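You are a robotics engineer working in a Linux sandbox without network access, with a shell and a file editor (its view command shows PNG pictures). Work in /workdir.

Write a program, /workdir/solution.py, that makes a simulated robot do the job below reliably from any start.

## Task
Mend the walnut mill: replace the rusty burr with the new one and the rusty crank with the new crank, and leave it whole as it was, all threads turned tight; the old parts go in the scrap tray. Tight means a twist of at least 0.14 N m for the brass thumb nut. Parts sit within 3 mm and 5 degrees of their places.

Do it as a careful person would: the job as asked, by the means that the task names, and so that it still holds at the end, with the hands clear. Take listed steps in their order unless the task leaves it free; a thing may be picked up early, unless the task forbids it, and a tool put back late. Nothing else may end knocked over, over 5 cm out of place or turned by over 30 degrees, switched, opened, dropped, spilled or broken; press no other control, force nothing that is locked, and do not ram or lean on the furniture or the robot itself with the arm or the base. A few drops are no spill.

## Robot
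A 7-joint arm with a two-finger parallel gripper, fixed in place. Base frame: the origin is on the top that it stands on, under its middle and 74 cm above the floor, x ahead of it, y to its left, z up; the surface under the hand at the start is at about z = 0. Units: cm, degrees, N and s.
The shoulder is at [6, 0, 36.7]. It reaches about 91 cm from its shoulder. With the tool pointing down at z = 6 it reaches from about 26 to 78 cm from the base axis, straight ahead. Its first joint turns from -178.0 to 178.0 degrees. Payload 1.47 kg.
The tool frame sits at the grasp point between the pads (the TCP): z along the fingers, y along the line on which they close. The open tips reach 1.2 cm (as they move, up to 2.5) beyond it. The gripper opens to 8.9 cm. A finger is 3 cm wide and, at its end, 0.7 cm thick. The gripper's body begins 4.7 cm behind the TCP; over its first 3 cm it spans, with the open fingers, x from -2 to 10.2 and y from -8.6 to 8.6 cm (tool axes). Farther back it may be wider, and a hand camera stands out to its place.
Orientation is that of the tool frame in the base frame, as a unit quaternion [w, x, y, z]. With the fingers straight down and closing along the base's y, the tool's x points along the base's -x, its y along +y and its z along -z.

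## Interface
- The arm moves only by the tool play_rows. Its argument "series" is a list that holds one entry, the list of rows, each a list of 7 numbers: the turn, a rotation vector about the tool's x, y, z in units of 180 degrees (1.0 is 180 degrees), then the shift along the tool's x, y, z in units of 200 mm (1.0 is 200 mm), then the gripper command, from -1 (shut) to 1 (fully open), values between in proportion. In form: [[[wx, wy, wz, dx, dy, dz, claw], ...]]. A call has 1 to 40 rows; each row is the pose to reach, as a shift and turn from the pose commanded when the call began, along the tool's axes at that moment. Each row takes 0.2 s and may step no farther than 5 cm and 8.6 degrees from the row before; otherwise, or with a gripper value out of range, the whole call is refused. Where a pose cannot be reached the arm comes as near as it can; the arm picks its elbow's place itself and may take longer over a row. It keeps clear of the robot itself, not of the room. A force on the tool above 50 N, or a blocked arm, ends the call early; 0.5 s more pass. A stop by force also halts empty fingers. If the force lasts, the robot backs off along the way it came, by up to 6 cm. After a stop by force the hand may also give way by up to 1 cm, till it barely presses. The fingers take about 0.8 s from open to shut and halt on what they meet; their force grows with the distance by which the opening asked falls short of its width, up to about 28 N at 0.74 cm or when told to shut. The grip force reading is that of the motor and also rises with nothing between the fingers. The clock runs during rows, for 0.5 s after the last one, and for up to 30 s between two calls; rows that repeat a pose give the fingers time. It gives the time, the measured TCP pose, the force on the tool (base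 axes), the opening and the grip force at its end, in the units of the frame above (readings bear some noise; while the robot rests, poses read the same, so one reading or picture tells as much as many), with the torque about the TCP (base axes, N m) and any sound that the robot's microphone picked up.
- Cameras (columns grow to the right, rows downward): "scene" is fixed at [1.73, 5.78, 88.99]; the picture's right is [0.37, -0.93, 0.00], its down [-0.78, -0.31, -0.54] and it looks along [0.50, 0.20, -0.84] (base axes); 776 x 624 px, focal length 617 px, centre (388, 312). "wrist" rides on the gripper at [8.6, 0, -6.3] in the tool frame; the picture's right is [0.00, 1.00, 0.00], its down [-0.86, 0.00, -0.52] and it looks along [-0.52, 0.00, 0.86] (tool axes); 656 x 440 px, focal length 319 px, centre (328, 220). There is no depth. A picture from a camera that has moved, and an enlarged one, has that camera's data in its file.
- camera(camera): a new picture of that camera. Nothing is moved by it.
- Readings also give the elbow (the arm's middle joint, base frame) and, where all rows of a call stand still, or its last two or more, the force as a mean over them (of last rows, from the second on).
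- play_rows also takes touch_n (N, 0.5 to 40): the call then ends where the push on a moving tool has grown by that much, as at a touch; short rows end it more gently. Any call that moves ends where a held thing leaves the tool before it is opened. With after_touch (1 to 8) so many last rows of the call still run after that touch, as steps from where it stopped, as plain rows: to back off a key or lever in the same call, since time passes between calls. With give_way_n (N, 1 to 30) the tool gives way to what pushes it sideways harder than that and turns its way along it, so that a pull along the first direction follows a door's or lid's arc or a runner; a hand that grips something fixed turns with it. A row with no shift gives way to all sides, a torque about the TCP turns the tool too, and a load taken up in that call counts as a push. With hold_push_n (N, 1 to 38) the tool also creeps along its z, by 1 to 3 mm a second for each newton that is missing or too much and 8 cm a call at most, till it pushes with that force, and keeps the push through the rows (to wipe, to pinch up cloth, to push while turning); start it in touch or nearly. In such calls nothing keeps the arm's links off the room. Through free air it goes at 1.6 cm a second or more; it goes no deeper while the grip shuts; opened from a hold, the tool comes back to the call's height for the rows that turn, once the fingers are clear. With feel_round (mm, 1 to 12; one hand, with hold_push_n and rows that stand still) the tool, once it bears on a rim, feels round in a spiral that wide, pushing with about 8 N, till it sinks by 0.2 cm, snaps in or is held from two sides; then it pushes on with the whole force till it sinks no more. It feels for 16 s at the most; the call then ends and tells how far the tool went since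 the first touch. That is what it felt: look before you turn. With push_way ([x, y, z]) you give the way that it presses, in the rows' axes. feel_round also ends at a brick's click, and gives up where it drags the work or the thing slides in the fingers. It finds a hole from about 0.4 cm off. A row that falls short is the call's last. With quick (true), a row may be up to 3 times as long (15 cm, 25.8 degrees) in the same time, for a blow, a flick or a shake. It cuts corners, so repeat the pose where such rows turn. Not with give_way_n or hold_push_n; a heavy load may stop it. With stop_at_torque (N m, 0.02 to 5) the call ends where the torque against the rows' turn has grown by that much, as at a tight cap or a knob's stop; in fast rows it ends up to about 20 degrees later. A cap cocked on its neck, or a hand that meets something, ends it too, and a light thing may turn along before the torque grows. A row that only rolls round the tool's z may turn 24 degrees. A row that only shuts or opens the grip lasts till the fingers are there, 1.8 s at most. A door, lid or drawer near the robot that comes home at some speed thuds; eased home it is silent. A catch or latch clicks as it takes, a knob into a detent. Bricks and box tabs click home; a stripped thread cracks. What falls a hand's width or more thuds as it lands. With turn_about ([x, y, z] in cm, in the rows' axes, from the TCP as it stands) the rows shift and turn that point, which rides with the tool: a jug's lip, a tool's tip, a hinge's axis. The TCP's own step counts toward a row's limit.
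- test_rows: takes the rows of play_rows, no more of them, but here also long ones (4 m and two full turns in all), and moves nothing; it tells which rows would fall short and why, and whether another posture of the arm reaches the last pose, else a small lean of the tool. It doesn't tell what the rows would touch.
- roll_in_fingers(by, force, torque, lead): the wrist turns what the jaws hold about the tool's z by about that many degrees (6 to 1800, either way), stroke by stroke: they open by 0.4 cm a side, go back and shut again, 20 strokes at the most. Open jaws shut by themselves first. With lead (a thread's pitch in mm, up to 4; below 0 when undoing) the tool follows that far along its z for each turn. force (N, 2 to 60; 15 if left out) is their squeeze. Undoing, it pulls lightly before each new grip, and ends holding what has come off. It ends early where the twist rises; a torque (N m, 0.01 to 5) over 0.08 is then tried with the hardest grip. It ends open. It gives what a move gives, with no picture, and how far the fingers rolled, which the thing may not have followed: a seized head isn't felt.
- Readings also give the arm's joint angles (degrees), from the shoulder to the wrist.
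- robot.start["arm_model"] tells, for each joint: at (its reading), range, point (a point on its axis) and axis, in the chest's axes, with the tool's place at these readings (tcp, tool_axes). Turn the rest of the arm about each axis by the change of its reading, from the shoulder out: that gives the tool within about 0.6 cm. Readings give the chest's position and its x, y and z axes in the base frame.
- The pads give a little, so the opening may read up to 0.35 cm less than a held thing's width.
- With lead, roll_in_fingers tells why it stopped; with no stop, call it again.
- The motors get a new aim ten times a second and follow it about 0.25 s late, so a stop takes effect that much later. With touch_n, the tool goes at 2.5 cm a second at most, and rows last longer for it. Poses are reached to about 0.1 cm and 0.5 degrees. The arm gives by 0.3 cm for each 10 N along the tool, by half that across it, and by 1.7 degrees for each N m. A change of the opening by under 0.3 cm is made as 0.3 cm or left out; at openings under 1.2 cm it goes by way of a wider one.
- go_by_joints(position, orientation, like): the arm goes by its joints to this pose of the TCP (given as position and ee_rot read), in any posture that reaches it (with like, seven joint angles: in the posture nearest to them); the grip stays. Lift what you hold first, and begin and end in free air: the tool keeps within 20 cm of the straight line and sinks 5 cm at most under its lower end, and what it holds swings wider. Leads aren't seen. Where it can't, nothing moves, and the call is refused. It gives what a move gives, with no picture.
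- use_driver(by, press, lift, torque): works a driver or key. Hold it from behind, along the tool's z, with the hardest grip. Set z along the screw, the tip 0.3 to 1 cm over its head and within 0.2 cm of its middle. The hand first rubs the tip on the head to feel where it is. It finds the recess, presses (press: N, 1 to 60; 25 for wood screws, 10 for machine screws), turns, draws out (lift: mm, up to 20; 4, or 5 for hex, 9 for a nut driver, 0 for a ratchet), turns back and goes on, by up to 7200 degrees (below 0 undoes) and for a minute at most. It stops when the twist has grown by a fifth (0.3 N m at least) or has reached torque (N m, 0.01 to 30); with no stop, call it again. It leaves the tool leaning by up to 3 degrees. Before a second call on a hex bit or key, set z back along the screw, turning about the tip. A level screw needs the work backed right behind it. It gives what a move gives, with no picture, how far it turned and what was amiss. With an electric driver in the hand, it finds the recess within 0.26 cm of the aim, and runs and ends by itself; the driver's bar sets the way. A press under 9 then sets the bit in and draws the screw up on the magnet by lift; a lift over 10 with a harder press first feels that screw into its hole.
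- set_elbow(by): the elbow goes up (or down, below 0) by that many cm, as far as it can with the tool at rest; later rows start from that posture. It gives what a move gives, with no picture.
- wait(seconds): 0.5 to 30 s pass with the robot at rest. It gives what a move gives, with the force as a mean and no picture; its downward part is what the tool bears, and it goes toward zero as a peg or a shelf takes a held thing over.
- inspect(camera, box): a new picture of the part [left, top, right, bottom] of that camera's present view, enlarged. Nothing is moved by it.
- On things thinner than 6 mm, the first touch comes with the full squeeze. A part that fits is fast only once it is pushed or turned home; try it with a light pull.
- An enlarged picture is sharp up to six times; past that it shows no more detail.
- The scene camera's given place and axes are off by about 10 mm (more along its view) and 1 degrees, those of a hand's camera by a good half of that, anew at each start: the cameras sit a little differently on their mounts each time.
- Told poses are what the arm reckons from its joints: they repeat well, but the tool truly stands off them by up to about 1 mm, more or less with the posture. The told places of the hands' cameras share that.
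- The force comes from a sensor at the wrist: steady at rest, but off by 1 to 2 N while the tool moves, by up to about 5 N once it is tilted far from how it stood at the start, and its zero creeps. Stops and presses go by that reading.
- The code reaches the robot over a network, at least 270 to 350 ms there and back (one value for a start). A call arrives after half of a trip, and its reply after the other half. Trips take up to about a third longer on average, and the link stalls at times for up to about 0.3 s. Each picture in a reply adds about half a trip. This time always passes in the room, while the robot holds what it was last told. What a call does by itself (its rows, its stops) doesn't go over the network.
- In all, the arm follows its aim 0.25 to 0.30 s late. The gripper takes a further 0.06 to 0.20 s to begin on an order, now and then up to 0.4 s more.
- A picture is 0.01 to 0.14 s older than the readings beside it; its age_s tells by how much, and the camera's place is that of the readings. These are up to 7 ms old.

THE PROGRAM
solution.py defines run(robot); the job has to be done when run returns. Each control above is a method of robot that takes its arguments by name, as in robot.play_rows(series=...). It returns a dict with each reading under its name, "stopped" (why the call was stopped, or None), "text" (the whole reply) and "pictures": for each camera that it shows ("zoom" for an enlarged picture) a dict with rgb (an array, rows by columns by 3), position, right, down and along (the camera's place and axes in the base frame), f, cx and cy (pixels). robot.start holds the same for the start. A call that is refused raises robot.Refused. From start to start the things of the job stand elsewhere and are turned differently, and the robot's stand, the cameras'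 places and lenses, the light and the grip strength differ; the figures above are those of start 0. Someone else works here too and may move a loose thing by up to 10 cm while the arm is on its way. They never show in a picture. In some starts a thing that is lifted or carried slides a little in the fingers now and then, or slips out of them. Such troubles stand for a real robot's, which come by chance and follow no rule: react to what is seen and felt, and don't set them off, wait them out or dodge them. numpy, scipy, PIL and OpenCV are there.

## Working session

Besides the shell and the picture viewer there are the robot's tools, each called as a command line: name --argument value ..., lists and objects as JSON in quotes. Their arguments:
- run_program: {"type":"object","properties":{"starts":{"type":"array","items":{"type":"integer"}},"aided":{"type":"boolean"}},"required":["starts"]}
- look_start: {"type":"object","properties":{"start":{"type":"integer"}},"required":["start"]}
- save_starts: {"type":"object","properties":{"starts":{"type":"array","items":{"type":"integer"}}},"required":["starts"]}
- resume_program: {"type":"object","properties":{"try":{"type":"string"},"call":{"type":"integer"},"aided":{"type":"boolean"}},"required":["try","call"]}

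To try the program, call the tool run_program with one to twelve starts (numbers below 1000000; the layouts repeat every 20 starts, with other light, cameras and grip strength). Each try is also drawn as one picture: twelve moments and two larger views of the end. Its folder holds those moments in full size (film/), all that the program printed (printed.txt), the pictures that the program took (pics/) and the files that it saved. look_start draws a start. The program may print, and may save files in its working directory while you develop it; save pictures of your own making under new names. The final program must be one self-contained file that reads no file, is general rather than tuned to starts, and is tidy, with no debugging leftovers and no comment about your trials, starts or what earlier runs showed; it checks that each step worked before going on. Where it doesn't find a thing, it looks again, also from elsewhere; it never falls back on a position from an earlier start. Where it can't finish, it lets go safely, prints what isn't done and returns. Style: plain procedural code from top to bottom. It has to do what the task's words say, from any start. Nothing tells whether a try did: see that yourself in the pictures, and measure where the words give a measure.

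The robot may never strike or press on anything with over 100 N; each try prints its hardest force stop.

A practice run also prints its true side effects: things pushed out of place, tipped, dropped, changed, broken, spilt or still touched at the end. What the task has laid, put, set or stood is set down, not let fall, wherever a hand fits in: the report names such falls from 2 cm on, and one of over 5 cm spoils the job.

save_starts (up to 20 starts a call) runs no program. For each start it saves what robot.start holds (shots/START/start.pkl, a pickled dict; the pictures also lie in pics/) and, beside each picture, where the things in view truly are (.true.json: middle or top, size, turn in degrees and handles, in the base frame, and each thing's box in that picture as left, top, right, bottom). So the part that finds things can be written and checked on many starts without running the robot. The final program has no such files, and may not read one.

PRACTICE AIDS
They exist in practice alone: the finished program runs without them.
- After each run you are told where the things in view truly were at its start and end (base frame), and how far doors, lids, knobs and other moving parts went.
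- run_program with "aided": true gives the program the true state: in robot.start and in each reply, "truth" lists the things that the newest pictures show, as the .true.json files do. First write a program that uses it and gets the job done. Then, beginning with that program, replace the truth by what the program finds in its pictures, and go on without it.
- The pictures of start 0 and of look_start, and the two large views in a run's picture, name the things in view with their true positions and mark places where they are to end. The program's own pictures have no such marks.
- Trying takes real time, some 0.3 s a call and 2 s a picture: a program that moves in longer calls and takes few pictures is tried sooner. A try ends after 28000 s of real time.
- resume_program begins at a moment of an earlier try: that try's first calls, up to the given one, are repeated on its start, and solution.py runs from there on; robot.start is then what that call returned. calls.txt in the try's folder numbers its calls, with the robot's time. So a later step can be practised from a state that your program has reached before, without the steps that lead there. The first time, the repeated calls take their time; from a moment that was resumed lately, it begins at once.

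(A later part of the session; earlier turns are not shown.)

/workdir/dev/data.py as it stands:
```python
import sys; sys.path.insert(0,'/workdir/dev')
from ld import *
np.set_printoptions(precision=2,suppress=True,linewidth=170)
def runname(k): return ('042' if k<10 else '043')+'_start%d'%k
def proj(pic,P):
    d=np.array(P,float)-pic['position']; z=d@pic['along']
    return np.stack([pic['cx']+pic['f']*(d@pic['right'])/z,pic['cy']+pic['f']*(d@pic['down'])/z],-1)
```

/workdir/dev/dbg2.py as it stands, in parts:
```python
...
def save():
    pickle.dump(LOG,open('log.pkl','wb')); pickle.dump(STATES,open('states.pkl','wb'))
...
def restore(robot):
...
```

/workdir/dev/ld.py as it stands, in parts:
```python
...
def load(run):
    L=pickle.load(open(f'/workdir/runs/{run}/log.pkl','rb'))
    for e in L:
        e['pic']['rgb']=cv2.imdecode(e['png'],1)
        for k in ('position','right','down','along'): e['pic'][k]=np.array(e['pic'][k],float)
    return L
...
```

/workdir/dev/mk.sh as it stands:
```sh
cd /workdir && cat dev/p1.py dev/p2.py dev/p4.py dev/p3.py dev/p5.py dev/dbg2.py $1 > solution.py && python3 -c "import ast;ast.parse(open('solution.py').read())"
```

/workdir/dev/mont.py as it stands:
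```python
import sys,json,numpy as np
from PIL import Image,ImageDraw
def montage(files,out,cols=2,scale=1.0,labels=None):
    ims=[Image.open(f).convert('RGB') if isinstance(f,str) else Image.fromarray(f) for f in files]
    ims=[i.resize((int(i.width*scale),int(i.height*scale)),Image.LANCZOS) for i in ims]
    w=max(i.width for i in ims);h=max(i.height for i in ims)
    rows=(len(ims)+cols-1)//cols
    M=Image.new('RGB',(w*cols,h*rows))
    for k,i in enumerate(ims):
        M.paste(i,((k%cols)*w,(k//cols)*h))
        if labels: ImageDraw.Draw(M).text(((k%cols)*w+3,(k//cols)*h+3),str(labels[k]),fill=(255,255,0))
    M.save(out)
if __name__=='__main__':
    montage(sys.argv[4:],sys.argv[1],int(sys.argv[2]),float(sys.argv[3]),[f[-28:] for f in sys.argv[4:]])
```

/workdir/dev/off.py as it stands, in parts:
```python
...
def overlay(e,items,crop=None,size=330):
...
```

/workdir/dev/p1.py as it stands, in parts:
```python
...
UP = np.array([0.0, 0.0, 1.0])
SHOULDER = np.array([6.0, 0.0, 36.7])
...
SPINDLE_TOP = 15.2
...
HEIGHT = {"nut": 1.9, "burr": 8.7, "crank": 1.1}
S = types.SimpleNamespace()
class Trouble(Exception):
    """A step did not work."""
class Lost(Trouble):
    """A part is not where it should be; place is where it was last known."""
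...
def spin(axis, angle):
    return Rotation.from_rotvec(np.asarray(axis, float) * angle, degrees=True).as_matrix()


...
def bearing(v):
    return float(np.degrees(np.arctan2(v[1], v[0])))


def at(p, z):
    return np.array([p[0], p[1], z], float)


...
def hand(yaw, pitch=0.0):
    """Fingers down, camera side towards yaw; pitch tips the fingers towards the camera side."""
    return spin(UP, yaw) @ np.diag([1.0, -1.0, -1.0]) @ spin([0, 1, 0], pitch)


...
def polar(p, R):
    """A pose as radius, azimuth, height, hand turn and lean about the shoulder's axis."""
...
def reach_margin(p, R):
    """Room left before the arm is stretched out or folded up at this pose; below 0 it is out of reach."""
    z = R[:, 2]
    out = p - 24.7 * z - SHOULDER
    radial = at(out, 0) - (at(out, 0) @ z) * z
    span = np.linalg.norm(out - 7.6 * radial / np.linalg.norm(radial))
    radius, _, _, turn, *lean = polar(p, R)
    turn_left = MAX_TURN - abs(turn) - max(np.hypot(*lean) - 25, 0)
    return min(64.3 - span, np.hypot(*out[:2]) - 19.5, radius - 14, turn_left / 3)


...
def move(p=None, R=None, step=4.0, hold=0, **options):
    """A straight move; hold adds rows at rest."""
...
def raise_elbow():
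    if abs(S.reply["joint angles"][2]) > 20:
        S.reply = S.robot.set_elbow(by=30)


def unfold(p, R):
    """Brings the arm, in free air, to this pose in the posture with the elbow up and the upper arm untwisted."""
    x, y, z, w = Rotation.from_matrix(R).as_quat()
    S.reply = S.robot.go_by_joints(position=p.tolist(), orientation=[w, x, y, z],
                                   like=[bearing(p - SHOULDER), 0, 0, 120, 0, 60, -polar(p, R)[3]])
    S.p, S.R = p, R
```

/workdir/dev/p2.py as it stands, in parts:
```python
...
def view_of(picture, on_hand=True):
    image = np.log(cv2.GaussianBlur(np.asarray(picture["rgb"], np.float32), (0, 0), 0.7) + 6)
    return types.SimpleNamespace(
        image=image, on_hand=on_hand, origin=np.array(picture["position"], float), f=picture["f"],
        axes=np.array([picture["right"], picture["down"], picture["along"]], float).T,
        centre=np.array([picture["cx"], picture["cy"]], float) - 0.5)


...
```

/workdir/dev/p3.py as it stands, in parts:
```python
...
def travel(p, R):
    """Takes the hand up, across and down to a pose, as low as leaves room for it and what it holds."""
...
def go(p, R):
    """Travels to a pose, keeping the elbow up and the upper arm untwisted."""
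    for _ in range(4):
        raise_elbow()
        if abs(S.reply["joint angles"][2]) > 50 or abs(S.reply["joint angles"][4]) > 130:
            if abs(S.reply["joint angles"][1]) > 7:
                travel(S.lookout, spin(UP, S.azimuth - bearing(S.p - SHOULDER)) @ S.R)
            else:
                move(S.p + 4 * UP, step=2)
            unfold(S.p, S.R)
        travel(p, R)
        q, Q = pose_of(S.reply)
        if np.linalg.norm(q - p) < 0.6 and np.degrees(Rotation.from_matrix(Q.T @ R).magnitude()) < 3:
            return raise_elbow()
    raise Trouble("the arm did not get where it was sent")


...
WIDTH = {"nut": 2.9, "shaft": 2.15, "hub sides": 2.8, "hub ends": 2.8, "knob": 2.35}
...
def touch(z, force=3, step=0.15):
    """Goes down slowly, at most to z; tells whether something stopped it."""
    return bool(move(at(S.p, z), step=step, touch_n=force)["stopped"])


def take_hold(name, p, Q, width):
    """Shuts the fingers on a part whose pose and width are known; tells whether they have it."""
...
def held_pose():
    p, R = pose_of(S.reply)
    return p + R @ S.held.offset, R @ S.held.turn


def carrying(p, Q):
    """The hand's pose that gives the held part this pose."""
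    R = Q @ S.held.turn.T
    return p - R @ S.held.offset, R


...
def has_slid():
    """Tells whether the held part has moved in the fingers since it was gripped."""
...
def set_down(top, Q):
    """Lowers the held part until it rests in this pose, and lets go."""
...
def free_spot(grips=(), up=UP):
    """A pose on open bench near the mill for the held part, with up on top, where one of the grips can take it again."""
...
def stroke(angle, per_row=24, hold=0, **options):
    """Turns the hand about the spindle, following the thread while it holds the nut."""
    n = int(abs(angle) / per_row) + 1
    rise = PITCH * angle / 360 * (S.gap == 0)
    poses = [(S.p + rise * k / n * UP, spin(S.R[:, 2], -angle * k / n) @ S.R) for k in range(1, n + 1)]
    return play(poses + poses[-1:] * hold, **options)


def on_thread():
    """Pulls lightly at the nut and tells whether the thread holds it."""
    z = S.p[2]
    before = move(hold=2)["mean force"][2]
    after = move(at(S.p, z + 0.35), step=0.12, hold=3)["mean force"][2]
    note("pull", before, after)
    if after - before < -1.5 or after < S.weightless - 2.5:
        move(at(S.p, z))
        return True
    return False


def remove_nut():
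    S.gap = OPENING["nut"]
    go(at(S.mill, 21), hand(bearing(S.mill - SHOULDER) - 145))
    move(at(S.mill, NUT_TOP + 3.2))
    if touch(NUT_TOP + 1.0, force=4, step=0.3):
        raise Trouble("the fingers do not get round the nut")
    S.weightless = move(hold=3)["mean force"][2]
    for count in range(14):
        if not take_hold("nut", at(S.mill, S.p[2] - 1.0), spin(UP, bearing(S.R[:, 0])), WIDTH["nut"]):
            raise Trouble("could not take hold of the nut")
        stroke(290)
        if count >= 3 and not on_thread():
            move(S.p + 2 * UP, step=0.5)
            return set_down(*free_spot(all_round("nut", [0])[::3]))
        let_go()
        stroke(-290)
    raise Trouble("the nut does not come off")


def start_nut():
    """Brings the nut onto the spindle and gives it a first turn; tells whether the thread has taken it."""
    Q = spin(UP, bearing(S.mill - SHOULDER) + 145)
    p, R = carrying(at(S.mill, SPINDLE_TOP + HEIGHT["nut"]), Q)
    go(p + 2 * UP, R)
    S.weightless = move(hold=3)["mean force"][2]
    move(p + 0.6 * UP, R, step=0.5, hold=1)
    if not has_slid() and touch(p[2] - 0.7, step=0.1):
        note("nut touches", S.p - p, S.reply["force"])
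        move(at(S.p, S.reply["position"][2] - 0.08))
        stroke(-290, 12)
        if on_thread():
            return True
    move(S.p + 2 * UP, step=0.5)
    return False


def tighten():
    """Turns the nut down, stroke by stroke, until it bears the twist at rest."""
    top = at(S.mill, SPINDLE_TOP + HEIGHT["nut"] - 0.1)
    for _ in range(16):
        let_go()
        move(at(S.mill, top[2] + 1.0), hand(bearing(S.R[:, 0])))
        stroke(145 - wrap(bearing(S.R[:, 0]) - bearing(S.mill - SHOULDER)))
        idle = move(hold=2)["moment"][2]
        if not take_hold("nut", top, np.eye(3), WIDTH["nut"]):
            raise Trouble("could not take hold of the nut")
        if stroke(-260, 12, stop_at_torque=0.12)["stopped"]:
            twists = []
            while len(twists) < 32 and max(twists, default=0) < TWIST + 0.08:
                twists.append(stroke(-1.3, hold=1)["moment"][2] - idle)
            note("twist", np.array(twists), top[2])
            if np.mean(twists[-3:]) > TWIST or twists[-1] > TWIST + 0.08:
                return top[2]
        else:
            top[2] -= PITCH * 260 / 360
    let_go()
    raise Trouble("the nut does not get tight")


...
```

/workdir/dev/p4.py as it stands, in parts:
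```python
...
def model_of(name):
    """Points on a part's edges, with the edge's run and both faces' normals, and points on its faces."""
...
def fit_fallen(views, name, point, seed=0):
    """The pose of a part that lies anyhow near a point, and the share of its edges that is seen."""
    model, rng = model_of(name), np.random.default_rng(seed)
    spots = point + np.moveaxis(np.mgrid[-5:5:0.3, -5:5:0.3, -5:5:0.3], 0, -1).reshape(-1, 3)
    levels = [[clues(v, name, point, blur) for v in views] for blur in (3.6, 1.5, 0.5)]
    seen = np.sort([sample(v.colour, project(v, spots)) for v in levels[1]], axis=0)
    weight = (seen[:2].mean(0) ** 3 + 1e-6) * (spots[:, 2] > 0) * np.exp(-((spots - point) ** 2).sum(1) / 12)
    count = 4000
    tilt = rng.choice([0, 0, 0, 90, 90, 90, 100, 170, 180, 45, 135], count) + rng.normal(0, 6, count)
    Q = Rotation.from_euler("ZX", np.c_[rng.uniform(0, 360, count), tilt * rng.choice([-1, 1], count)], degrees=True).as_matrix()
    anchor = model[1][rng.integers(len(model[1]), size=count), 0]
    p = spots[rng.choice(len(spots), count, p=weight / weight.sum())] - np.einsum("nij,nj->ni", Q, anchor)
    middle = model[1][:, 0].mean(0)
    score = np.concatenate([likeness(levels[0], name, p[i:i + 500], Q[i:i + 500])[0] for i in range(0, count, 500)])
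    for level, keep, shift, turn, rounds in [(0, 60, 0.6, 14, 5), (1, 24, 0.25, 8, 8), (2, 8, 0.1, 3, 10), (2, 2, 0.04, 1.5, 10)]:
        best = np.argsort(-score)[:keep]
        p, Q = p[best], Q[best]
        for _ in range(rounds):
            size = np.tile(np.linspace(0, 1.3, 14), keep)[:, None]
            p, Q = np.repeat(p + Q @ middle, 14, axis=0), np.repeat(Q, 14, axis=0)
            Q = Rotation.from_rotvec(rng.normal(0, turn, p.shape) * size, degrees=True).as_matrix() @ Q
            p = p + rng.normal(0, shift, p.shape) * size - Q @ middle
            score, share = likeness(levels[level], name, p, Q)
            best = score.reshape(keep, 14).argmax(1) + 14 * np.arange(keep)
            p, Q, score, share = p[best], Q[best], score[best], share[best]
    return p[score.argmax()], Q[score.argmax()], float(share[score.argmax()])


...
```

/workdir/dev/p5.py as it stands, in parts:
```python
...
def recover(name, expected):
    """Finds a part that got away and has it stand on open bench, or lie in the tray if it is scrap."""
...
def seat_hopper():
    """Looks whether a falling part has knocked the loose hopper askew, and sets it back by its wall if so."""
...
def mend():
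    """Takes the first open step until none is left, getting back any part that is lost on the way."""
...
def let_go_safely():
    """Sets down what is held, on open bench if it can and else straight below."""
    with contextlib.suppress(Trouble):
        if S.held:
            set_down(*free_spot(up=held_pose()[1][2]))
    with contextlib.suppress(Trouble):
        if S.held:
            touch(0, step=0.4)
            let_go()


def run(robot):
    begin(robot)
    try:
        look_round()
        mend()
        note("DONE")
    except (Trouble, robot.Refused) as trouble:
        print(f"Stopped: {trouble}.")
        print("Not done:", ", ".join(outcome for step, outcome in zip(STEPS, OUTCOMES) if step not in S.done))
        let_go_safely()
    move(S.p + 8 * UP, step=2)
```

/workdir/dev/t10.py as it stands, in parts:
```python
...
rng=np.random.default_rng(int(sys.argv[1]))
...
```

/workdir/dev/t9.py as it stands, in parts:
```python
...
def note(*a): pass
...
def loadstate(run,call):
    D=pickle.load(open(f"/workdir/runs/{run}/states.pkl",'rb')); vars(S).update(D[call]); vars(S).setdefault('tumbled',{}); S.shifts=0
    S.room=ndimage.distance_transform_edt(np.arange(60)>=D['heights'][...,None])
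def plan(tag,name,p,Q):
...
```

```bash
cd /workdir; grep -E " T " runs/070_start232/log.txt | grep -v -E "crank|thumb" | cut -c1-150; grep survey runs/070_start232/log.txt | cut -c1-400; ls runs/070_start232 runs/070_start232/pics | tail -20; cat dev/off.py dev/t12.py
```

```text
      T 93 rusty burr [47.4, 16.3, 9.9] -134.0 0
      T 106 new burr [40.7, 1.2, 4.4] 119.0 0
      T 220 enamel hopper [49.7, 16.8, 9.7] -135.0 32
      T 220 rusty burr [54.2, 18.0, 10.3] -63.0 75
      T 255 rusty burr [66.2, 14.0, 4.4] -118.0 0
      T 283 enamel hopper [47.4, 16.3, 9.8] -140.0 0
      T 297 rusty burr [60.7, 35.3, 9.7] -102.0 0
      T 303 rusty burr [60.8, 35.3, 4.8] -102.0 0
      T 312 new burr [40.7, 1.3, 4.4] 119.0 0
      T 322 new burr [40.6, 1.1, 4.4] 115.0 0
      T 367 new burr [40.6, 1.2, 4.4] 115.0 0
      T 373 new burr [47.4, 16.4, 19.9] 136.0 0
      T 383 new burr [47.4, 16.3, 9.9] 134.0 0
35 t52 survey [ 0.01  0.36 -0.61 -0.56  0.06  0.47] {'mill': (array([47.33, 16.26, 16.3 ]), -135.08985499864147), 'tray': (array([64.83, 36.76,  2.  ]), 45.0), 'new burr': (array([40.53,  1.06,  8.7 ]), 0.0), 'new crank': (array([33.33, 20.11,  1.1 ]), 138.0), 'rusty crank': (array([47.33, 16.26, 14.55]), -135.08985499864147)}
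860_zoom.json
860_zoom.png
862_zoom.json
862_zoom.png
867_zoom.json
867_zoom.png
873_zoom.json
873_zoom.png
881_zoom.json
881_zoom.png
884_zoom.json
884_zoom.png
886_zoom.json
886_zoom.png
888_zoom.json
888_zoom.png
892_zoom.json
892_zoom.png
897_zoom.json
897_zoom.png
from data import *
import time
NUT_TOP=16.3; SHOULDER_TOP=13.3
exec(open('/workdir/dev/p1.py').read()); exec(open('/workdir/dev/p2.py').read())
def setup(k):
    L=load(runname(k)); T=truths(L)
    for e in L: e['v']=view_of(e['pic'],e['name']!='scene')
    S.mount=np.zeros(6)
    rows=[e['v'] for e in L if e['name']=='row']
    measure_wood(rows)
    return L,T,rows
def V(L,*names): return [e['v'] for e in L if e['name'] in names]
def overlay(e,items,crop=None,size=330):
    im=e['pic']['rgb'].copy(); v=e['v']; allu=[]
    for edges,p,R,col in items: allu.append(project(v,p+edges[:,:3]@R.T))
    U=np.vstack(allu); c=(U.max(0)+U.min(0))/2; h=(U.max(0)-U.min(0)).max()*0.65
    k=size/(2*h); A=np.array([[k,0,-k*(c[0]-h)],[0,k,-k*(c[1]-h)]])
    im=cv2.warpAffine(im,A,(size,size),flags=cv2.INTER_CUBIC)
    for u,(_,_,_,col) in zip(allu,items):
        for x in u: cv2.circle(im,tuple(int(round(a)) for a in A@[x[0],x[1],1]),1,col,-1)
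    return im
def world(k):
    L,T,rows=setup(k); S.mount,nut=pickle.load(open('/workdir/dev/mounts.pkl','rb'))[k]; S.mill=nut; y=T['rusty crank']['yaw']; t=T['new crank']
    S.places={'mill':(nut,y),'tray':(np.array(T['scrap']['top']),T['scrap']['yaw']),'new burr':(at(T['new burr']['centre'],8.7),T['new burr']['yaw']),'new crank':(at(t['centre']-4.05*way(t['yaw']),1.1),t['yaw'])}
    known=[c for n in S.places for c in posts_of(n)]+[(*S.places['tray'][0][:2],7,3),(*nut[:2],8,3)]+[(*(S.places['tray'][0]+a*way(S.places['tray'][1]))[:2],8,3) for a in(-4,4)]
    map_room(V(L,'row','millfull'),known)
    return L,T
def runlog(run):
    L=load(run)
    for e in L: e['v']=view_of(e['pic'],e['pic']['f']>0 and abs(e['pic']['position'][2]-89)>8)
    S.mount=L[-1]['mount']; S.wood=L[-1]['wood']
    return L
def true(e,name):
    return ([t for t in e['truth'] or [] if t['name']==name] or [None])[0]
from off import *
from mont import montage
ims=[];lab=[]
for run,a,b in [('070_start227',120,141)]:
    L=[e for e in load(run) if a<=e['call']<=b and e['who'][-2]=='views_round']
    for e in L: ims.append(cv2.resize(e['pic']['rgb'],(330,220),interpolation=cv2.INTER_AREA)); lab.append('%s %d'%(run[-3:],e['call']))
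L=[e for e in load('070_start232') if e['call']>=817]
for e in L[:1]+L[-3:]: ims.append(cv2.resize(e['pic']['rgb'],(330,220),interpolation=cv2.INTER_AREA)); lab.append('232 %d'%e['call'])
montage(ims,'m1.png',4,1,lab)
```

```bash
cd /workdir; tail -22 runs/070_start225/moves.txt | cut -c1-330; tail -8 runs/070_start225/log.txt | cut -c1-250; echo; tail -14 runs/070_start231/moves.txt | cut -c1-330; tail -8 runs/070_start231/log.txt | cut -c1-250; cat dev/kin.py
```

```text
154 play_rows go/travel/play t 350.2 [28.51  9.75 11.2 ] [-120.    14.1   -2.4] F [0.0, 0.1, 0.4] M [-0.02, -0.01, 0.0] gap 3.56 [16, -11, 15, 175, 69, 12, 84] 
155 play_rows reach_in/move/play t 351.8 [28.48  9.76  7.15] [-120.    14.1   -2.4] F [-0.1, 0.8, 0.1] M [-0.12, 0.0, -0.02] gap 3.56 [19, 7, 12, 165, 107, 8, 44] 
156 play_rows reach_in/move/play t 356.9 [28.8  10.72  3.32] [-120.    14.1   -2.4] F [0.2, 0.2, 0.4] M [-0.02, 0.04, 0.0] gap 3.56 [25, 19, 4, 156, 129, 10, 20] 
157 play_rows take_hold/fingers/play t 358.8 [28.78 10.72  3.31] [-120.    14.    -2.4] F [0.2, -0.1, 0.4] M [0.0, 0.06, 0.01] gap 2.4 [25, 19, 4, 156, 129, 10, 20] 
158 play_rows shift/move/play t 360.7 [28.85 10.7   5.24] [-120.    14.    -2.4] F [0.3, 0.1, -0.5] M [-0.01, 0.07, 0.01] gap 2.35 [21, 14, 10, 159, 120, 8, 31] 
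159 play_rows shift/move/play t 361.9 [28.83 10.65  5.24] [-120.    14.    -2.4] F [0.3, 0.3, -0.7] M [-0.05, 0.07, 0.0] gap 2.35 [21, 14, 10, 159, 120, 8, 31] 
160 play_rows shift/move/play t 363.8 [28.82 10.72 12.02] [-119.9   13.9   -2.3] F [0.0, -0.1, -0.9] M [0.02, 0.03, 0.0] gap 2.35 [15, -14, 17, 175, 63, 14, 91] 
161 play_rows go/travel/play t 366.2 [28.86  9.98 11.46] [-111.5    7.9    7. ] F [0.0, -0.1, -0.6] M [0.01, 0.03, -0.01] gap 2.35 [13, -11, 28, 178, 53, 3, 100] 
162 set_elbow shift/set_down/go t 367.4 [28.89 10.   11.48] [-111.6    8.     7.1] F [-0.2, 0.1, -0.8] M [-0.01, 0.0, -0.01] gap 2.35 [13, -11, 28, 178, 53, 3, 100] 
163 play_rows go/travel/play t 368.5 [28.88 10.   11.48] [-111.6    8.     7.1] F [-0.1, 0.0, -0.5] M [-0.01, 0.02, -0.01] gap 2.35 [13, -11, 28, 178, 53, 3, 100] 
164 set_elbow shift/set_down/go t 369.7 [28.88 10.   11.48] [-111.6    8.     7.1] F [0.0, 0.0, -0.6] M [0.0, 0.03, 0.0] gap 2.35 [13, -11, 28, 178, 53, 3, 100] 
165 play_rows go/travel/play t 370.9 [28.88 10.   11.48] [-111.6    8.     7.1] F [0.1, 0.0, -0.4] M [-0.01, 0.05, -0.01] gap 2.35 [13, -11, 28, 178, 53, 3, 100] 
166 set_elbow shift/set_down/go t 372.1 [28.88 10.   11.48] [-111.6    8.     7.1] F [0.0, 0.2, -0.6] M [-0.03, 0.03, -0.01] gap 2.35 [13, -11, 28, 178, 53, 3, 100] 
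167 play_rows go/travel/play t 373.2 [28.88 10.   11.48] [-111.6    8.     7.1] F [0.1, 0.0, -0.6] M [-0.01, 0.03, -0.01] gap 2.35 [13, -11, 28, 178, 53, 3, 100] 
168 set_elbow let_go_safely/set_down/go t 375.5 [28.88 10.   11.48] [-111.6    8.     7.1] F [-0.1, 0.2, -0.5] M [-0.03, 0.02, -0.01] gap 2.35 [13, -11, 28, 178, 53, 3, 100] 
169 play_rows go/travel/play t 379.9 [33.19 11.1   7.31] [-9.7  8.3  7. ] F [-0.2, -0.1, -0.6] M [-0.01, -0.05, -0.01] gap 2.35 [4, 10, 16, 160, 27, 16, 4] 
170 play_rows set_down/move/play t 381.2 [33.22 11.16  5.16] [-9.7  8.3  7. ] F [-0.3, 0.0, -0.8] M [-0.01, -0.07, -0.02] gap 2.35 [0, 16, 20, 159, 26, 11, 4] 
171 play_rows touch/move/play t 385.0 [33.23 11.1   3.37] [-9.7  8.3  7. ] F [0.3, 0.0, 0.0] M [-0.03, 0.01, 0.0] gap 2.35 [0, 21, 20, 158, 26, 7, 3] stopped in row 14: the force on the tool changed by as much as was asked; the commanded pose now lies on the row's line, as far along as the tool got
172 play_rows set_down/move/play t 386.1 [33.19 11.1   3.43] [-9.7  8.3  7. ] F [0.3, 0.1, -1.0] M [-0.03, 0.04, 0.0] gap 2.35 [0, 21, 20, 158, 26, 8, 3] 
173 play_rows let_go/fingers/play t 387.8 [33.22 11.11  3.43] [-9.7  8.3  7. ] F [0.2, 0.1, 0.0] M [0.0, 0.03, -0.01] gap 3.61 [0, 21, 20, 158, 26, 8, 3] 
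174 play_rows set_down/move/play t 390.3 [33.3  11.12  8.38] [-9.7  8.3  7. ] F [-0.3, 0.0, -0.1] M [0.01, -0.05, -0.01] gap 3.61 [0, 7, 19, 160, 25, 19, 6] 
175 play_rows run/move/play t 392.2 [33.3  11.09 16.45] [-9.9  8.2  7. ] F [-0.3, 0.1, 0.1] M [0.01, -0.06, -0.01] gap 3.61 [0, -12, 18, 160, 23, 39, 9] 
      T 106 rusty crank [62.3, 26.2, 1.3] 139.0 90
      T 106 scrap [69.0, 40.5, 0.4] -136.0 None
      T 118 scrap tray [69.0, 40.5, 1.4] -136.0 0
126 t267 fallen rusty crank [59.37 31.38  3.5 ] [66.04 24.53  1.48] tilt 87 0.53
126 t267 any grip -0.55 [67.25 24.31  3.08] [ 65.9   21.65   3.08 -62.48  -2.84   1.65] 1.10 2.30 [ 0. -1.  0.]
      T 145 rusty crank [33.0, 9.3, 1.3] 150.0 90
152 t335 fallen rusty crank [31.47 10.69  1.4 ] [37.11  8.4   1.38] tilt 92 0.54
152 t335 any grip 0.74 [28.85 10.68  3.29] [  25.23   25.04    3.29 -144.81   10.15  -10.05] 2.35 3.55 [ 0.   -0.26  0.97]

126 set_elbow locate/views_round/go t 258.2 [16.57 23.55 16.13] [177.3   0.1  -0.1] F [-0.1, 0.4, 0.4] M [-0.06, -0.02, -0.01] gap 8.87 [86, -24, -25, 170, -18, 33, -99] 
128 set_elbow shift/reach_in/go t 261.7 [16.57 23.55 16.13] [177.3   0.1  -0.1] F [-0.5, 0.2, 0.5] M [-0.04, -0.07, 0.0] gap 8.87 [86, -24, -25, 170, -18, 33, -99] 
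129 play_rows go/travel/play t 265.1 [22.67 19.89  9.63] [123.1 -50.6  -0. ] F [-1.6, 0.7, 0.1] M [0.0, -0.19, -0.11] gap 4.03 [118, -40, -115, 164, 19, 25, -136] 
130 set_elbow shift/reach_in/go t 266.9 [22.68 19.9   9.61] [123.2 -50.6  -0.2] F [-1.7, 0.7, 0.4] M [-0.05, -0.23, -0.13] gap 4.03 [150, -19, -136, 160, 58, 42, -164] 
131 play_rows reach_in/move/play t 268.3 [22.71 19.86  5.64] [123.  -50.8  -0.1] F [-1.4, 0.6, 0.8] M [-0.08, -0.22, -0.1] gap 4.03 [145, -36, -134, 157, 49, 28, -163] 
132 play_rows reach_in/move/play t 273.1 [21.   22.53  3.16] [123.1 -50.6  -0. ] F [-1.6, 0.6, 0.7] M [-0.07, -0.24, -0.13] gap 4.03 [141, -52, -130, 158, 36, 12, -154] 
133 play_rows take_hold/fingers/play t 275.0 [20.99 22.52  3.16] [123.  -50.6   0.1] F [-1.4, 0.7, 0.7] M [-0.1, -0.24, -0.11] gap 2.95 [141, -52, -130, 158, 36, 12, -154] 
134 play_rows shift/move/play t 277.1 [20.99 22.52  5.14] [123.1 -50.6  -0. ] F [-1.7, 0.7, -0.2] M [-0.06, -0.24, -0.14] gap 2.95 [138, -47, -126, 160, 36, 15, -151] 
135 play_rows shift/move/play t 278.1 [20.99 22.52  5.12] [123.1 -50.6  -0. ] F [-1.9, 0.7, -0.3] M [-0.05, -0.25, -0.16] gap 2.95 [138, -48, -126, 160, 36, 14, -151] 
136 play_rows shift/move/play t 280.0 [21.   22.48 12.04] [123.1 -50.5  -0.1] F [-1.3, 0.7, -0.1] M [-0.07, -0.21, -0.09] gap 2.95 [119, -31, -103, 166, 41, 28, -145] 
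137 set_elbow shift/set_down/go t 282.3 [21.01 22.49 11.99] [123.2 -50.7  -0.4] F [-1.5, 0.6, -0.1] M [-0.07, -0.25, -0.11] gap 2.95 [139, -14, -117, 163, 63, 43, -160] 
138 play_rows go/travel/play t 285.9 [40.18 27.66 45.02] [105.8 -50.6  -0. ] F [-1.5, 0.6, 0.1] M [-0.11, -0.21, -0.15] gap 2.95 [136, 22, -132, 121, 64, 93, -113] 
139 set_elbow let_go_safely/set_down/go t 288.3 [40.16 27.66 44.97] [105.8 -50.6   0.1] F [-1.5, 0.4, -0.4] M [-0.04, -0.19, -0.15] gap 2.95 [147, 18, -139, 122, 61, 89, -112] 
140 play_rows go/travel/play t 289.3 [40.16 27.67 44.98] [105.8 -50.6  -0. ] F [-1.6, 0.7, -0.3] M [-0.07, -0.21, -0.17] gap 2.95 [147, 18, -139, 122, 61, 89, -112] 
83 t173 pull 0.38 -0.26
87 t185 DROPPED nut 12 21 [34.13 28.98 14.5 ]
87 t185 LOST the nut slipped out of the fingers
      T 94 brass thumb nut [20.5, 23.2, 1.0] -155.0 180
      T 94 rusty crank [40.9, 16.6, 15.1] -132.0 9
116 t232 fallen nut [43.87 19.8  17.  ] [44.32 20.51 13.26] tilt 152 0.00
127 t258 fallen nut [20.87 23.3   1.  ] [20.49 23.28 -0.02] tilt 179 0.58
127 t258 any grip -2.79 [21.   22.49  3.11] [ 27.03  56.3    3.11  66.82  46.53 -20.06] 2.90 4.10 [-0.25  0.93 -0.26]
import pickle,numpy as np,glob
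from scipy.spatial.transform import Rotation as Rot
np.set_printoptions(precision=2,suppress=True,linewidth=160)
def fk(am,q,chest=np.array([0,0,36.7])):
    R=np.eye(3);t=np.zeros(3);P=[];A=[]
    for p,a,d in zip(am['point'],am['axis'],np.radians(np.array(q)-am['at'])):
        p=np.array(p);a=np.array(a)/np.linalg.norm(a)
        P.append(R@p+t+chest);A.append(R@a)
        r=Rot.from_rotvec(a*d).as_matrix(); t=R@(p-r@p)+t; R=R@r
    return R@np.array(am['tcp'])+t+chest,R@np.array(am['tool_axes']).T,np.array(P),np.array(A)
if __name__=='__main__':
    d=pickle.load(open('shots/15/start.pkl','rb'));am=d['arm_model']
    print(fk(am,np.zeros(7)))
    for f in sorted(glob.glob('runs/00[378]*/log.pkl')):
        for n,r in pickle.load(open(f,'rb')):
            if 'wrist' in r['pictures']:
                p,R,_,_=fk(am,r['joint angles']);q=r['ee_rot'];Rm=Rot.from_quat([*q[1:],q[0]]).as_matrix()
                c=r['pictures']['wrist'];Rc=np.array([c['right'],c['down'],c['along']]).T
                print(p-r['position'],Rot.from_matrix(R.T@Rm).as_rotvec(degrees=True),Rm.T@(c['position']-r['position']),np.round(Rm.T@Rc[:,2],4).tolist())
    for s in (0,1,4,9):
        am=pickle.load(open(f'shots/{s}/start.pkl','rb'))['arm_model'];print(fk(am,np.zeros(7))[0],am['range'])
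```

```bash
cd /workdir; cp dev/p3.py dev/p3_old3.py; python3 - <<'E'
import re
def sub(f,a,b,n=1):
    s=open(f).read(); assert s.count(a)==n,(f,a,s.count(a)); open(f,'w').write(s.replace(a,b))
sub('dev/p1.py','return min(64.3 - span, np.hypot(*out[:2]) - 19.5, radius - 14, turn_left / 3)','return min(64.3 - span, span - 14, np.hypot(*out[:2]) - 19.5, radius - 14, turn_left / 3)')
sub('dev/p3.py','''    """Travels to a pose, keeping the elbow up and the upper arm untwisted."""
    for _ in range(4):
        raise_elbow()
        if abs(S.reply["joint angles"][2]) > 50 or abs(S.reply["joint angles"][4]) > 130:
            if abs(S.reply["joint angles"][1]) > 7:
                travel(S.lookout, spin(UP, S.azimuth - bearing(S.p - SHOULDER)) @ S.R)
            else:
                move(S.p + 4 * UP, step=2)
            unfold(S.p, S.R)
        travel(p, R)
''','''    """Travels to a pose; an arm that is twisted, or keeps falling short, is first unfolded in free air."""
    for stuck in (False, False, True, False, True):
        raise_elbow()
        joints = np.abs(S.reply["joint angles"])
        if stuck or joints[2] > 50 or joints[4] > 130:
            if stuck or joints[1] > 7:
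                travel(S.lookout, hand(S.azimuth + polar(S.p, S.R)[3]))
            else:
                move(S.p + 4 * UP, step=2)
            with contextlib.suppress(S.robot.Refused):
                unfold(S.p, S.R)
        travel(p, R)
''')
sub('dev/p3.py','''    before = move(hold=2)["mean force"][2]
    after = move(at(S.p, z + 0.35), step=0.12, hold=3)["mean force"][2]
    note("pull", before, after)
    if after - before < -1.5 or after < S.weightless - 2.5:
        move(at(S.p, z))
        return True
    return False
''','''    for lift in (0.35, 0.6):
        pull = S.weightless - move(at(S.p, z + lift), step=0.12, hold=3)["mean force"][2]
        note("pull", lift, pull)
        if pull > 2.5:
            move(at(S.p, z))
            return True
    return False
''')
sub('dev/p3.py','''    """Brings the nut onto the spindle and gives it a first turn; tells whether the thread has taken it."""
    Q = spin(UP, bearing(S.mill - SHOULDER) + 145)
    p, R = carrying(at(S.mill, SPINDLE_TOP + HEIGHT["nut"]), Q)
    go(p + 2 * UP, R)
    S.weightless = move(hold=3)["mean force"][2]
    move(p + 0.6 * UP, R, step=0.5, hold=1)
    if not has_slid() and touch(p[2] - 0.7, step=0.1):
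        note("nut touches", S.p - p, S.reply["force"])
        move(at(S.p, S.reply["position"][2] - 0.08))
        stroke(-290, 12)
        if on_thread():
            return True
    move(S.p + 2 * UP, step=0.5)
    return False
''','''    """Brings the nut onto the spindle and gives it a first turn; tells whether the thread has taken it.

    Where it has not, it is tried a step aside.
    """
    Q = spin(UP, bearing(S.mill - SHOULDER) + 145)
    for aside in [(0, 0, 0), (0.1, 0, 0), (0, 0.1, 0), (-0.1, 0, 0), (0, -0.1, 0)]:
        p, R = carrying(at(S.mill, SPINDLE_TOP + HEIGHT["nut"]) + Q @ aside, Q)
        go(p + 2 * UP, R)
        S.weightless = move(hold=3)["mean force"][2]
        move(p + 0.6 * UP, R, step=0.5, hold=1)
        if has_slid() or not touch(p[2] - 0.7, step=0.1):
            move(at(S.p, p[2] + 2), step=0.5)
            break
        note("nut touches", aside, S.p - p, S.reply["force"])
        move(at(S.p, S.reply["position"][2] - 0.08))
        stroke(-290, 12)
        if on_thread():
            return True
        move(at(S.p, p[2] + 2), step=0.5)
    return False
''')
sub('dev/p3.py','''        if not take_hold("nut", top, np.eye(3), WIDTH["nut"]):
            raise Trouble("could not take hold of the nut")''','''        if not take_hold("nut", top, np.eye(3), WIDTH["nut"]):
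            raise Lost("nut", top, "is not on the spindle")''')
sub('dev/p3.py','''WIDTH["nut"]):
            raise Trouble("could not take hold of the nut")
        stroke(290)''','''WIDTH["nut"]):
            raise Lost("nut", S.mill, "is not on the spindle")
        stroke(290)''')
sub('dev/p5.py','''    with contextlib.suppress(Trouble):
        if S.held:
            set_down(*free_spot(up=held_pose()[1][2]))
    with contextlib.suppress(Trouble):
''','''    with contextlib.suppress(Trouble, S.robot.Refused):
        if S.held:
            set_down(*free_spot(up=held_pose()[1][2]))
    with contextlib.suppress(Trouble, S.robot.Refused):
''')
sub('dev/p5.py','''    except (Trouble, robot.Refused) as trouble:
''','''    except Exception as trouble:
        note("EXC", traceback.format_exc())
''')
sub('dev/p4.py','''    anchor = model''','''    Q[::3] = Rotation.from_quat(rng.normal(size=(count, 4))[::3]).as_matrix()
    anchor = model''')
sub('dev/p4.py','count = 4000','count = 6000')
E
grep -n "fallen\|T " runs/070_start227/log.txt | tail -20 | cut -c1-160; cat dev/t10.py; cat dev/t11.py
```

```text
19:129 t272 fallen rusty crank [62.49 23.88  6.  ] [62.65 24.39  6.78] tilt 10 0.23
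20:129 t272 fallen rusty crank [62.49 23.88  6.  ] [55.64 18.77  4.22] tilt 89 0.25
21:129 t272 fallen rusty crank [62.49 23.88  6.  ] [63.15 24.66  5.72] tilt 162 0.21
22:141 t308 fallen rusty crank [54.42 23.31 14.55] [61.42 23.93  7.56] tilt 113 0.31
23:141 t308 fallen rusty crank [54.42 23.31 14.55] [54.49 23.64 12.4 ] tilt 166 0.23
24:141 t308 fallen rusty crank [54.42 23.31 14.55] [54.42 23.33 11.58] tilt 165 0.22
25:150 t340 fallen rusty crank [54.49 23.38 12.  ] [54.38 23.07  6.79] tilt 156 0.20
26:150 t340 fallen rusty crank [54.49 23.38 12.  ] [53.74 23.6   9.32] tilt 92 0.25
27:150 t340 fallen rusty crank [54.49 23.38 12.  ] [53.77 23.61  9.4 ] tilt 93 0.24
28:160 t372 fallen rusty crank [50.99 40.88  1.  ] [52.89 39.34  1.65] tilt 82 0.00
29:185 t420 fallen rusty crank [62.49 24.38  6.  ] [62.81 24.27  6.09] tilt 23 0.24
30:185 t420 fallen rusty crank [62.49 24.38  6.  ] [61.69 22.03  2.79] tilt 114 0.26
31:185 t420 fallen rusty crank [62.49 24.38  6.  ] [55.41 18.58  3.31] tilt 91 0.27
32:195 t454 fallen rusty crank [54.42 23.31 14.55] [53.74 23.17 10.12] tilt 178 0.23
33:195 t454 fallen rusty crank [54.42 23.31 14.55] [54.23 23.23 12.69] tilt 142 0.24
34:195 t454 fallen rusty crank [54.42 23.31 14.55] [53.99 22.91 11.65] tilt 144 0.24
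35:204 t484 fallen rusty crank [54.49 23.38 12.  ] [54.3  24.17  7.48] tilt 149 0.25
36:204 t484 fallen rusty crank [54.49 23.38 12.  ] [53.99 23.21  7.97] tilt 174 0.22
37:204 t484 fallen rusty crank [54.49 23.38 12.  ] [53.61 23.54  9.76] tilt 99 0.24
38:215 t517 fallen rusty crank [50.99 40.88  1.  ] [52.57 39.18  1.63] tilt 80 0.00
from t9 import *
import t9
run='065_start223'; p,Q=refit(run,216,'new burr',[26.45,46.54,1]); loadstate(run,215); plan('223','new burr',p,Q)
rng=np.random.default_rng(int(sys.argv[1]))
for k in range(14):
    run,call=[('065_start223',215),('065_start226',270),('065_start227',252),('059_start204',181)][k%4]; loadstate(run,call)
    name=['new burr','nut','new crank'][k%3]; tilt={'new burr':98,'nut':rng.choice([0,90,180]),'new crank':rng.choice([0,90])}[name]
    S.places.pop(name,None)
    if name!='nut': S.places.pop('new crank',None) if S.places.get('new crank',[[0,0,0]])[0][2]>12 else 0
    pts=model_of(name)[0][:,0]
    for _ in range(2000):
        Q=spin(UP,rng.uniform(0,360))@spin([1,0,0],tilt); c=at(S.mill,0)+rng.uniform(5,10)*way(rng.uniform(0,360)); p=c-Q@pts.mean(0); p[2]=-(pts@Q[2]).min()
        if room_for(p+pts@Q.T)>0.01: break
    plan(run[-3:]+' c%.1f'%apart(c,S.mill),name,p,Q)
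from t9 import *
run='065_start223'; p,Q=refit(run,216,'new burr',[26.45,46.54,1]); loadstate(run,215); S.shifts=int(sys.argv[1]); plan('223','new burr',p,Q)
```

```bash
cd /workdir; cat dev/t9.py; grep " T " runs/070_start227/log.txt | head -20
```

```text
from t4 import *
def note(*a): pass
for f in ('p3','p5'): exec(open(f'/workdir/dev/{f}.py').read())
def loadstate(run,call):
    D=pickle.load(open(f"/workdir/runs/{run}/states.pkl",'rb')); vars(S).update(D[call]); vars(S).setdefault('tumbled',{}); S.shifts=0
    S.room=ndimage.distance_transform_edt(np.arange(60)>=D['heights'][...,None])
def plan(tag,name,p,Q):
    global reach_in,back_out,note
    S.places.pop(name,None); t0=time.time()
    lowest = p[2] + (np.vstack(solids_of(name)) @ Q[2]).min(); p=p-UP*lowest*(lowest<0.25)
    print(tag,name,'t%.0f'%np.degrees(np.arccos(Q[2,2])),'d%.1f z%.1f'%(apart(p,S.mill),p[2]),end=' ')
    try:
        g=best_grip_on(name,p,Q)
        if g is None:
            reach_in=lambda *a:False; back_out=lambda:None; note=lambda *a:print(*a,end=' ')
            try: nudge(name,p+model_of(name)[0][:,0]@Q.T); print('%.0fs'%(time.time()-t0),flush=True)
            finally: note=lambda *a:None
            return
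        tcp,R,w,o,up=g
        S.held=types.SimpleNamespace(name=name,width=w,opening=o,offset=R.T@(p-tcp),turn=R.T@Q); S.p=tcp
        t1=time.time(); top,Q2=free_spot(up=up); p2,R2=carrying(top,Q2)
        print('w',w,'%.1f'%(o-w),'to %.0f'%np.degrees(np.arccos(up[2])),'pick',polar(tcp,R).round(0),'put',polar(p2,R2).round(0),'%.0f+%.0fs'%(t1-t0,time.time()-t1),flush=True)
    except Trouble as e: print(e,'%.0fs'%(time.time()-t0),flush=True)
def refit(run,call,name,spot):
    fn=f'/tmp/pose{run}_{call}.pkl'
    if not os.path.exists(fn):
        L=[e for e in load(run) if e['call']<=call and 'views_round' in e['who'] and e['who'][-2]=='views_round'][-4:]; S.mount,S.wood=L[0]['mount'],L[0]['wood']
        pickle.dump(fit_fallen([view_of(e['pic']) for e in L],name,np.array(spot)),open(fn,'wb'))
    return pickle.load(open(fn,'rb'))[:2]
np.set_printoptions(precision=1,suppress=True,linewidth=200)
if __name__=='__main__':
  if 'new' in sys.argv:
    for run,call,name,spot in [('065_start223',216,'new burr',[26.45,46.54,1]),('065_start225',227,'nut',[47.87,28.89,1]),('065_start225',264,'nut',[37.08,31.46,1]),('065_start227',253,'nut',[53,33.9,1]),('059_start204',182,'new crank',[55.05,6.44,1.1]),('059_start204',211,'new crank',[46.5,9.1,1.4]),('065_start226',271,'new burr',[45.87,9.85,3.5]),('065_start226',298,'new burr',[38.1,2.72,1.63]),('065_start221',297,'new crank',[28.69,36.26,4.69])]:
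        p,Q=refit(run,call,name,spot); D=pickle.load(open(f"/workdir/runs/{run}/states.pkl",'rb')); loadstate(run,max(k for k in D if isinstance(k,int) and k<=call)); plan(run[-3:],name,p,Q)
  else:
   for i,f in enumerate(cases()):
    if not f['close'] or not any(a in f['part'] or a==str(i) for a in sys.argv[1:]): continue
    loadstate(f['run'],f['call']); name=f['part']; c=np.array(f['truth']['centre'])
    if name=='nut' and c[2]>5: S.places.pop('rusty crank',None)
    fn=f'/tmp/pose{i}.pkl'
    if not os.path.exists(fn): pickle.dump(fit_fallen([vw(e) for e in f['close']],name,c),open(fn,'wb'))
    p,Q,sh=pickle.load(open(fn,'rb')); free(f)
    plan('%d %s'%(i,f['run'][-3:]),name,p,Q)
      T 93 brass thumb nut [51.3, 41.1, 1.0] -115.0 0
      T 93 rusty burr [54.5, 23.4, 9.9] -134.0 0
      T 93 rusty crank [51.5, 20.2, 15.1] -132.0 9
      T 108 enamel hopper [54.4, 23.2, 9.8] -129.0 0
      T 108 rusty burr [54.5, 23.3, 9.9] -134.0 0
      T 108 rusty crank [59.5, 23.9, 8.8] -171.0 112
```

```bash
cd /workdir/dev; cat > t13.py <<'E'
from t9 import *
from mont import montage
run='070_start227'; name='rusty crank'; ims=[]
for call,spot in [(130,[62.49,23.88,6.]),(186,[62.49,24.38,6.])]:
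    L=[e for e in load(run) if e['call']<=call and e['who'][-2]=='views_round'][-4:]; S.mount,S.wood=L[0]['mount'],L[0]['wood']
    V=[view_of(e['pic']) for e in L]; best=None
    for seed in range(4):
        t=time.time(); p,Q,sh=fit_fallen(V,name,np.array(spot),seed)
        print(call,p,p+Q@[4.05,0,1.15],'tilt %.0f'%np.degrees(np.arccos(Q[2,2])),Q[:,0],'%.2f'%sh,'%.1fs'%(time.time()-t))
        if best is None or sh>best[2]: best=p,Q,sh
    pickle.dump(best,open(f'/tmp/hook{call}.pkl','wb'))
    for e,v in zip(L,V):
        e['v']=v; ims.append(overlay(e,[(model_of(name)[0][:,0],best[0],best[1],(0,255,0))]))
montage(ims,'m1.png',4,1,['']*8)
E
python3 t13.py
```

```text
130 [62.1 24.2  5.6] [59.5 23.9  8.9] tilt 112 [-0.4 -0.   0.9] 0.50 3.7s
130 [62.1 24.1  5.6] [59.5 23.9  8.9] tilt 112 [-0.4 -0.   0.9] 0.48 3.3s
130 [62.1 24.2  5.6] [59.6 23.9  8.9] tilt 112 [-0.4 -0.1  0.9] 0.50 3.5s
130 [62.1 24.2  5.6] [59.5 24.1  8.9] tilt 112 [-0.4 -0.   0.9] 0.49 3.6s
186 [62.2 24.2  5.5] [59.6 24.   8.8] tilt 112 [-0.4 -0.1  0.9] 0.49 3.7s
186 [62.1 24.2  5.6] [59.5 24.   8.9] tilt 112 [-0.4 -0.1  0.9] 0.49 3.5s
186 [62.1 24.1  5.6] [59.5 24.   9. ] tilt 112 [-0.4 -0.   0.9] 0.49 3.7s
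186 [62.1 24.2  5.6] [59.6 24.   8.9] tilt 112 [-0.4 -0.1  0.9] 0.50 4.0s
```

View /workdir/dev/m1.png

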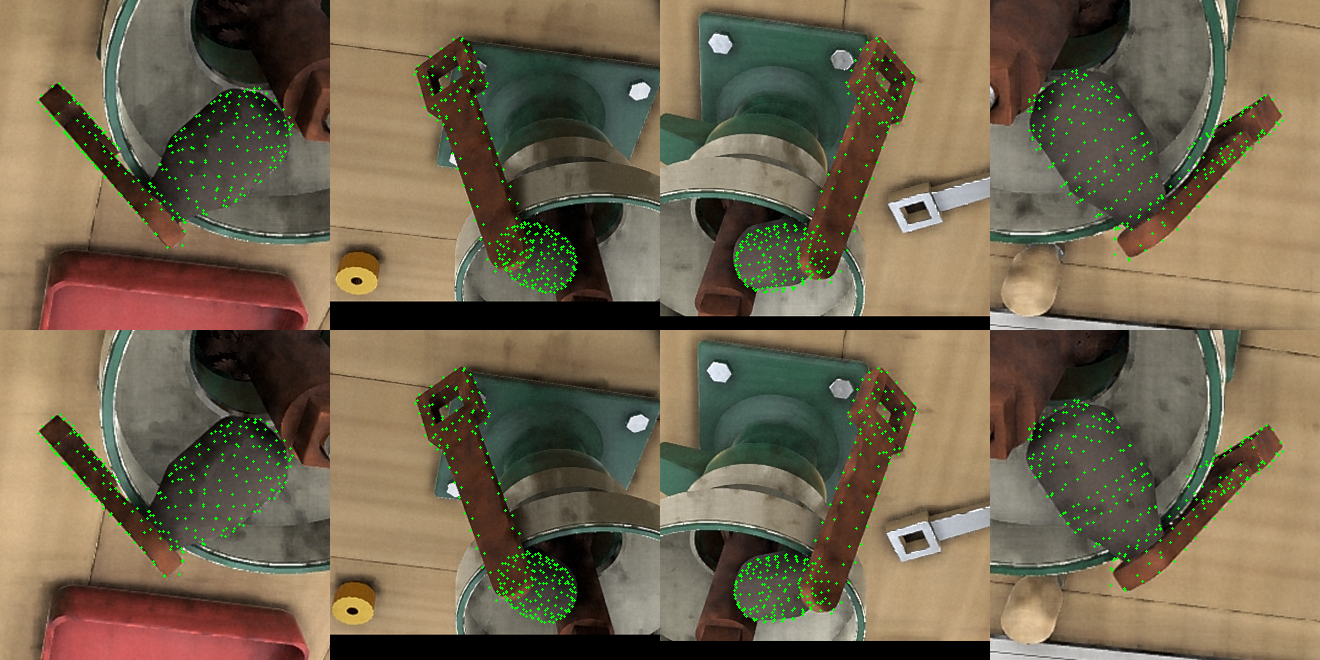

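```bash
cd /workdir/dev; cat t4.py | head -60; cat > t14.py <<'E'
from t9 import *
p,Q,_=pickle.load(open('/tmp/hook130.pkl','rb')); loadstate('070_start227',128); plan('227','rusty crank',p,Q)
E
python3 t14.py; nproc
```

```text
from fl import *
exec(open('/workdir/dev/p4.py').read())
import os
CEN={'nut':[0,0,-0.95],'burr':[0,0,-4.35],'crank':[4.05,0,1.15]}
def cases():
    if os.path.exists('/tmp/cases.pkl'): return pickle.load(open('/tmp/cases.pkl','rb'))
    C=[]
    for f in falls():
        f.pop('L')
        for e in f['first']+f['survey']+f['close']+[f['mark']]: e['pic']=dict(e['pic']); e['pic'].pop('rgb',None)
        C.append(f)
    pickle.dump(C,open('/tmp/cases.pkl','wb')); return C
def vw(e):
    e['pic']['rgb']=cv2.imdecode(e['png'],1); v=view_of(e['pic']); e['v']=v; return v
def free(f):
    for e in f['first']+f['survey']+f['close']: e.pop('v',None); e['pic'].pop('rgb',None)
if __name__=='__main__':
    ims=[];lab=[]
    for i,f in enumerate(cases()):
        if not f['close'] or not any(a in f['part'] or a==str(i) for a in sys.argv[1:]): continue
        S.mount=f['survey'][0]['mount']; S.wood=f['survey'][0]['wood']; name=f['part']; t=f['truth']; c=np.array(t['centre'])
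        views=[vw(e) for e in f['close']]
        pt=c+np.random.default_rng(i).normal(0,0.8,3)+(UP*4 if name=='new burr' and t['tilt']<30 else 0)
        t0=time.time(); p,Q,sc,sh=fit_fallen(views,name,pt)
        err=p+Q@CEN[name.split()[-1]]-c; tilt=np.degrees(np.arccos(Q[2,2]))
        print(i,f['run'][-3:],name,'err',err,'tilt %.0f true %d'%(tilt,t['tilt']),'yaw %.0f'%wrap(bearing(Q[:,0])-t['yaw']) if 'crank' in name else '','score %.1f %.2f'%(sc,sh),'%.0fs'%(time.time()-t0),'BAD' if np.linalg.norm(err)>0.5 or abs(tilt-t['tilt'])>10 else '',flush=True)
        ims.append(overlay(f['close'][0],[(model_of(name)[0][:,0],p,Q,(0,255,255))],size=220)); lab.append('%d %s'%(i,name)); free(f)
    montage(ims,'m1.png',7,1,lab)
227 rusty crank t112 d7.7 z5.6 w 1.6 1.2 to 130 pick [ 61.  23.  11. -21.   9.  15.] put [ 40.  38.   4.  52.  40. -32.] 4+1s
2
```

```bash
cd /workdir/dev; sed -i 's/p,Q,sc,sh=fit_fallen(views,name,pt)/p,Q,sh=fit_fallen(views,name,pt); sc=0/' t4.py; (timeout 560 python3 t4.py nut burr crank 2>&1 | awk '{print}' | cut -c1-130 > /tmp/t4.out; grep -c . /tmp/t4.out; grep BAD /tmp/t4.out)
```

```text
43
7 123 new burr err [-0.3   4.97 -0.01] tilt 99 true 98  score 0.0 0.22 4s BAD
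18 128 new burr err [ 1.61  0.24 -0.23] tilt 6 true 21  score 0.0 0.24 3s BAD
```

```bash
cd /workdir; FIRST=1 python3 dev/rs.py 070_start227:103 070_start225:101 070_start231:87; cat > dev/e18.py <<'E'

def run(robot):
    restore(robot)
    try:
        name=S.held.name if S.held else {2:'x'}.get(0)
        S.held=None; S.setbacks=1; S.shifts=0
        recover(NAME0 or name,S.p); seat_hopper()
        note('RECOVERED')
        if GO_ON: mend()
        note('DONE')
    except Trouble as e: print(e)
    finally: save()
NAME0='rusty crank'; GO_ON=False
E
sh dev/mk.sh "dev/state.py dev/e18.py"; grep -E "DROPPED|LOST" runs/070_start22[57]/log.txt runs/070_start231/log.txt
```

```text
runs/070_start225/log.txt:101 t224 DROPPED rusty crank 23 31 [63.58 33.87 17.09]
runs/070_start225/log.txt:101 t224 LOST the rusty crank slipped out of the fingers
runs/070_start227/log.txt:103 t226 DROPPED rusty crank 11 32 [59.67 28.25 23.41]
runs/070_start227/log.txt:103 t226 LOST the rusty crank slipped out of the fingers
runs/070_start231/log.txt:87 t185 DROPPED nut 12 21 [34.13 28.98 14.5 ]
runs/070_start231/log.txt:87 t185 LOST the nut slipped out of the fingers
```

resume_program --try "070_start227" --call 103 --aided true

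```text
start 227: the program ran to its end; ended at 439 s after 92 calls; force stops 0; side effects: none; picture: runs/071_start227/film.png
truly, at the start (base frame, cm): new burr middle [25.7, 19.3, 4.4], turned -32.0 degrees; enamel hopper middle [54.5, 23.3, 9.8], turned -135.0 degrees; new crank middle [60.7, 11.8, 2.3], turned -15.0 degrees; brass thumb nut middle [54.5, 23.3, 15.3], turned -135.0 degrees; rusty burr middle [54.5, 23.3, 9.9], turned -135.0 degrees; rusty crank middle [51.5, 20.4, 15.5], turned -135.0 degrees; scrap top [72.1, 43.8, 0.4], turned -135.0 degrees
truly, at the end (base frame, cm): new burr middle [25.7, 19.3, 4.4], turned -32.0 degrees; enamel hopper middle [54.4, 23.2, 9.8], turned -129.0 degrees; new crank middle [60.7, 11.8, 2.3], turned -15.0 degrees; brass thumb nut middle [51.3, 41.1, 1.0], turned -115.0 degrees; rusty burr middle [54.5, 23.3, 9.9], turned -134.0 degrees; rusty crank middle [35.4, 13.6, 2.3], turned -121.0 degrees; scrap top [72.1, 43.8, 0.4], turned -135.0 degrees; leaflet middle [73.4, -1.2, 13.3], turned -134.0 degrees; scrap tray middle [72.1, 43.8, 1.4], turned -135.0 degrees
```

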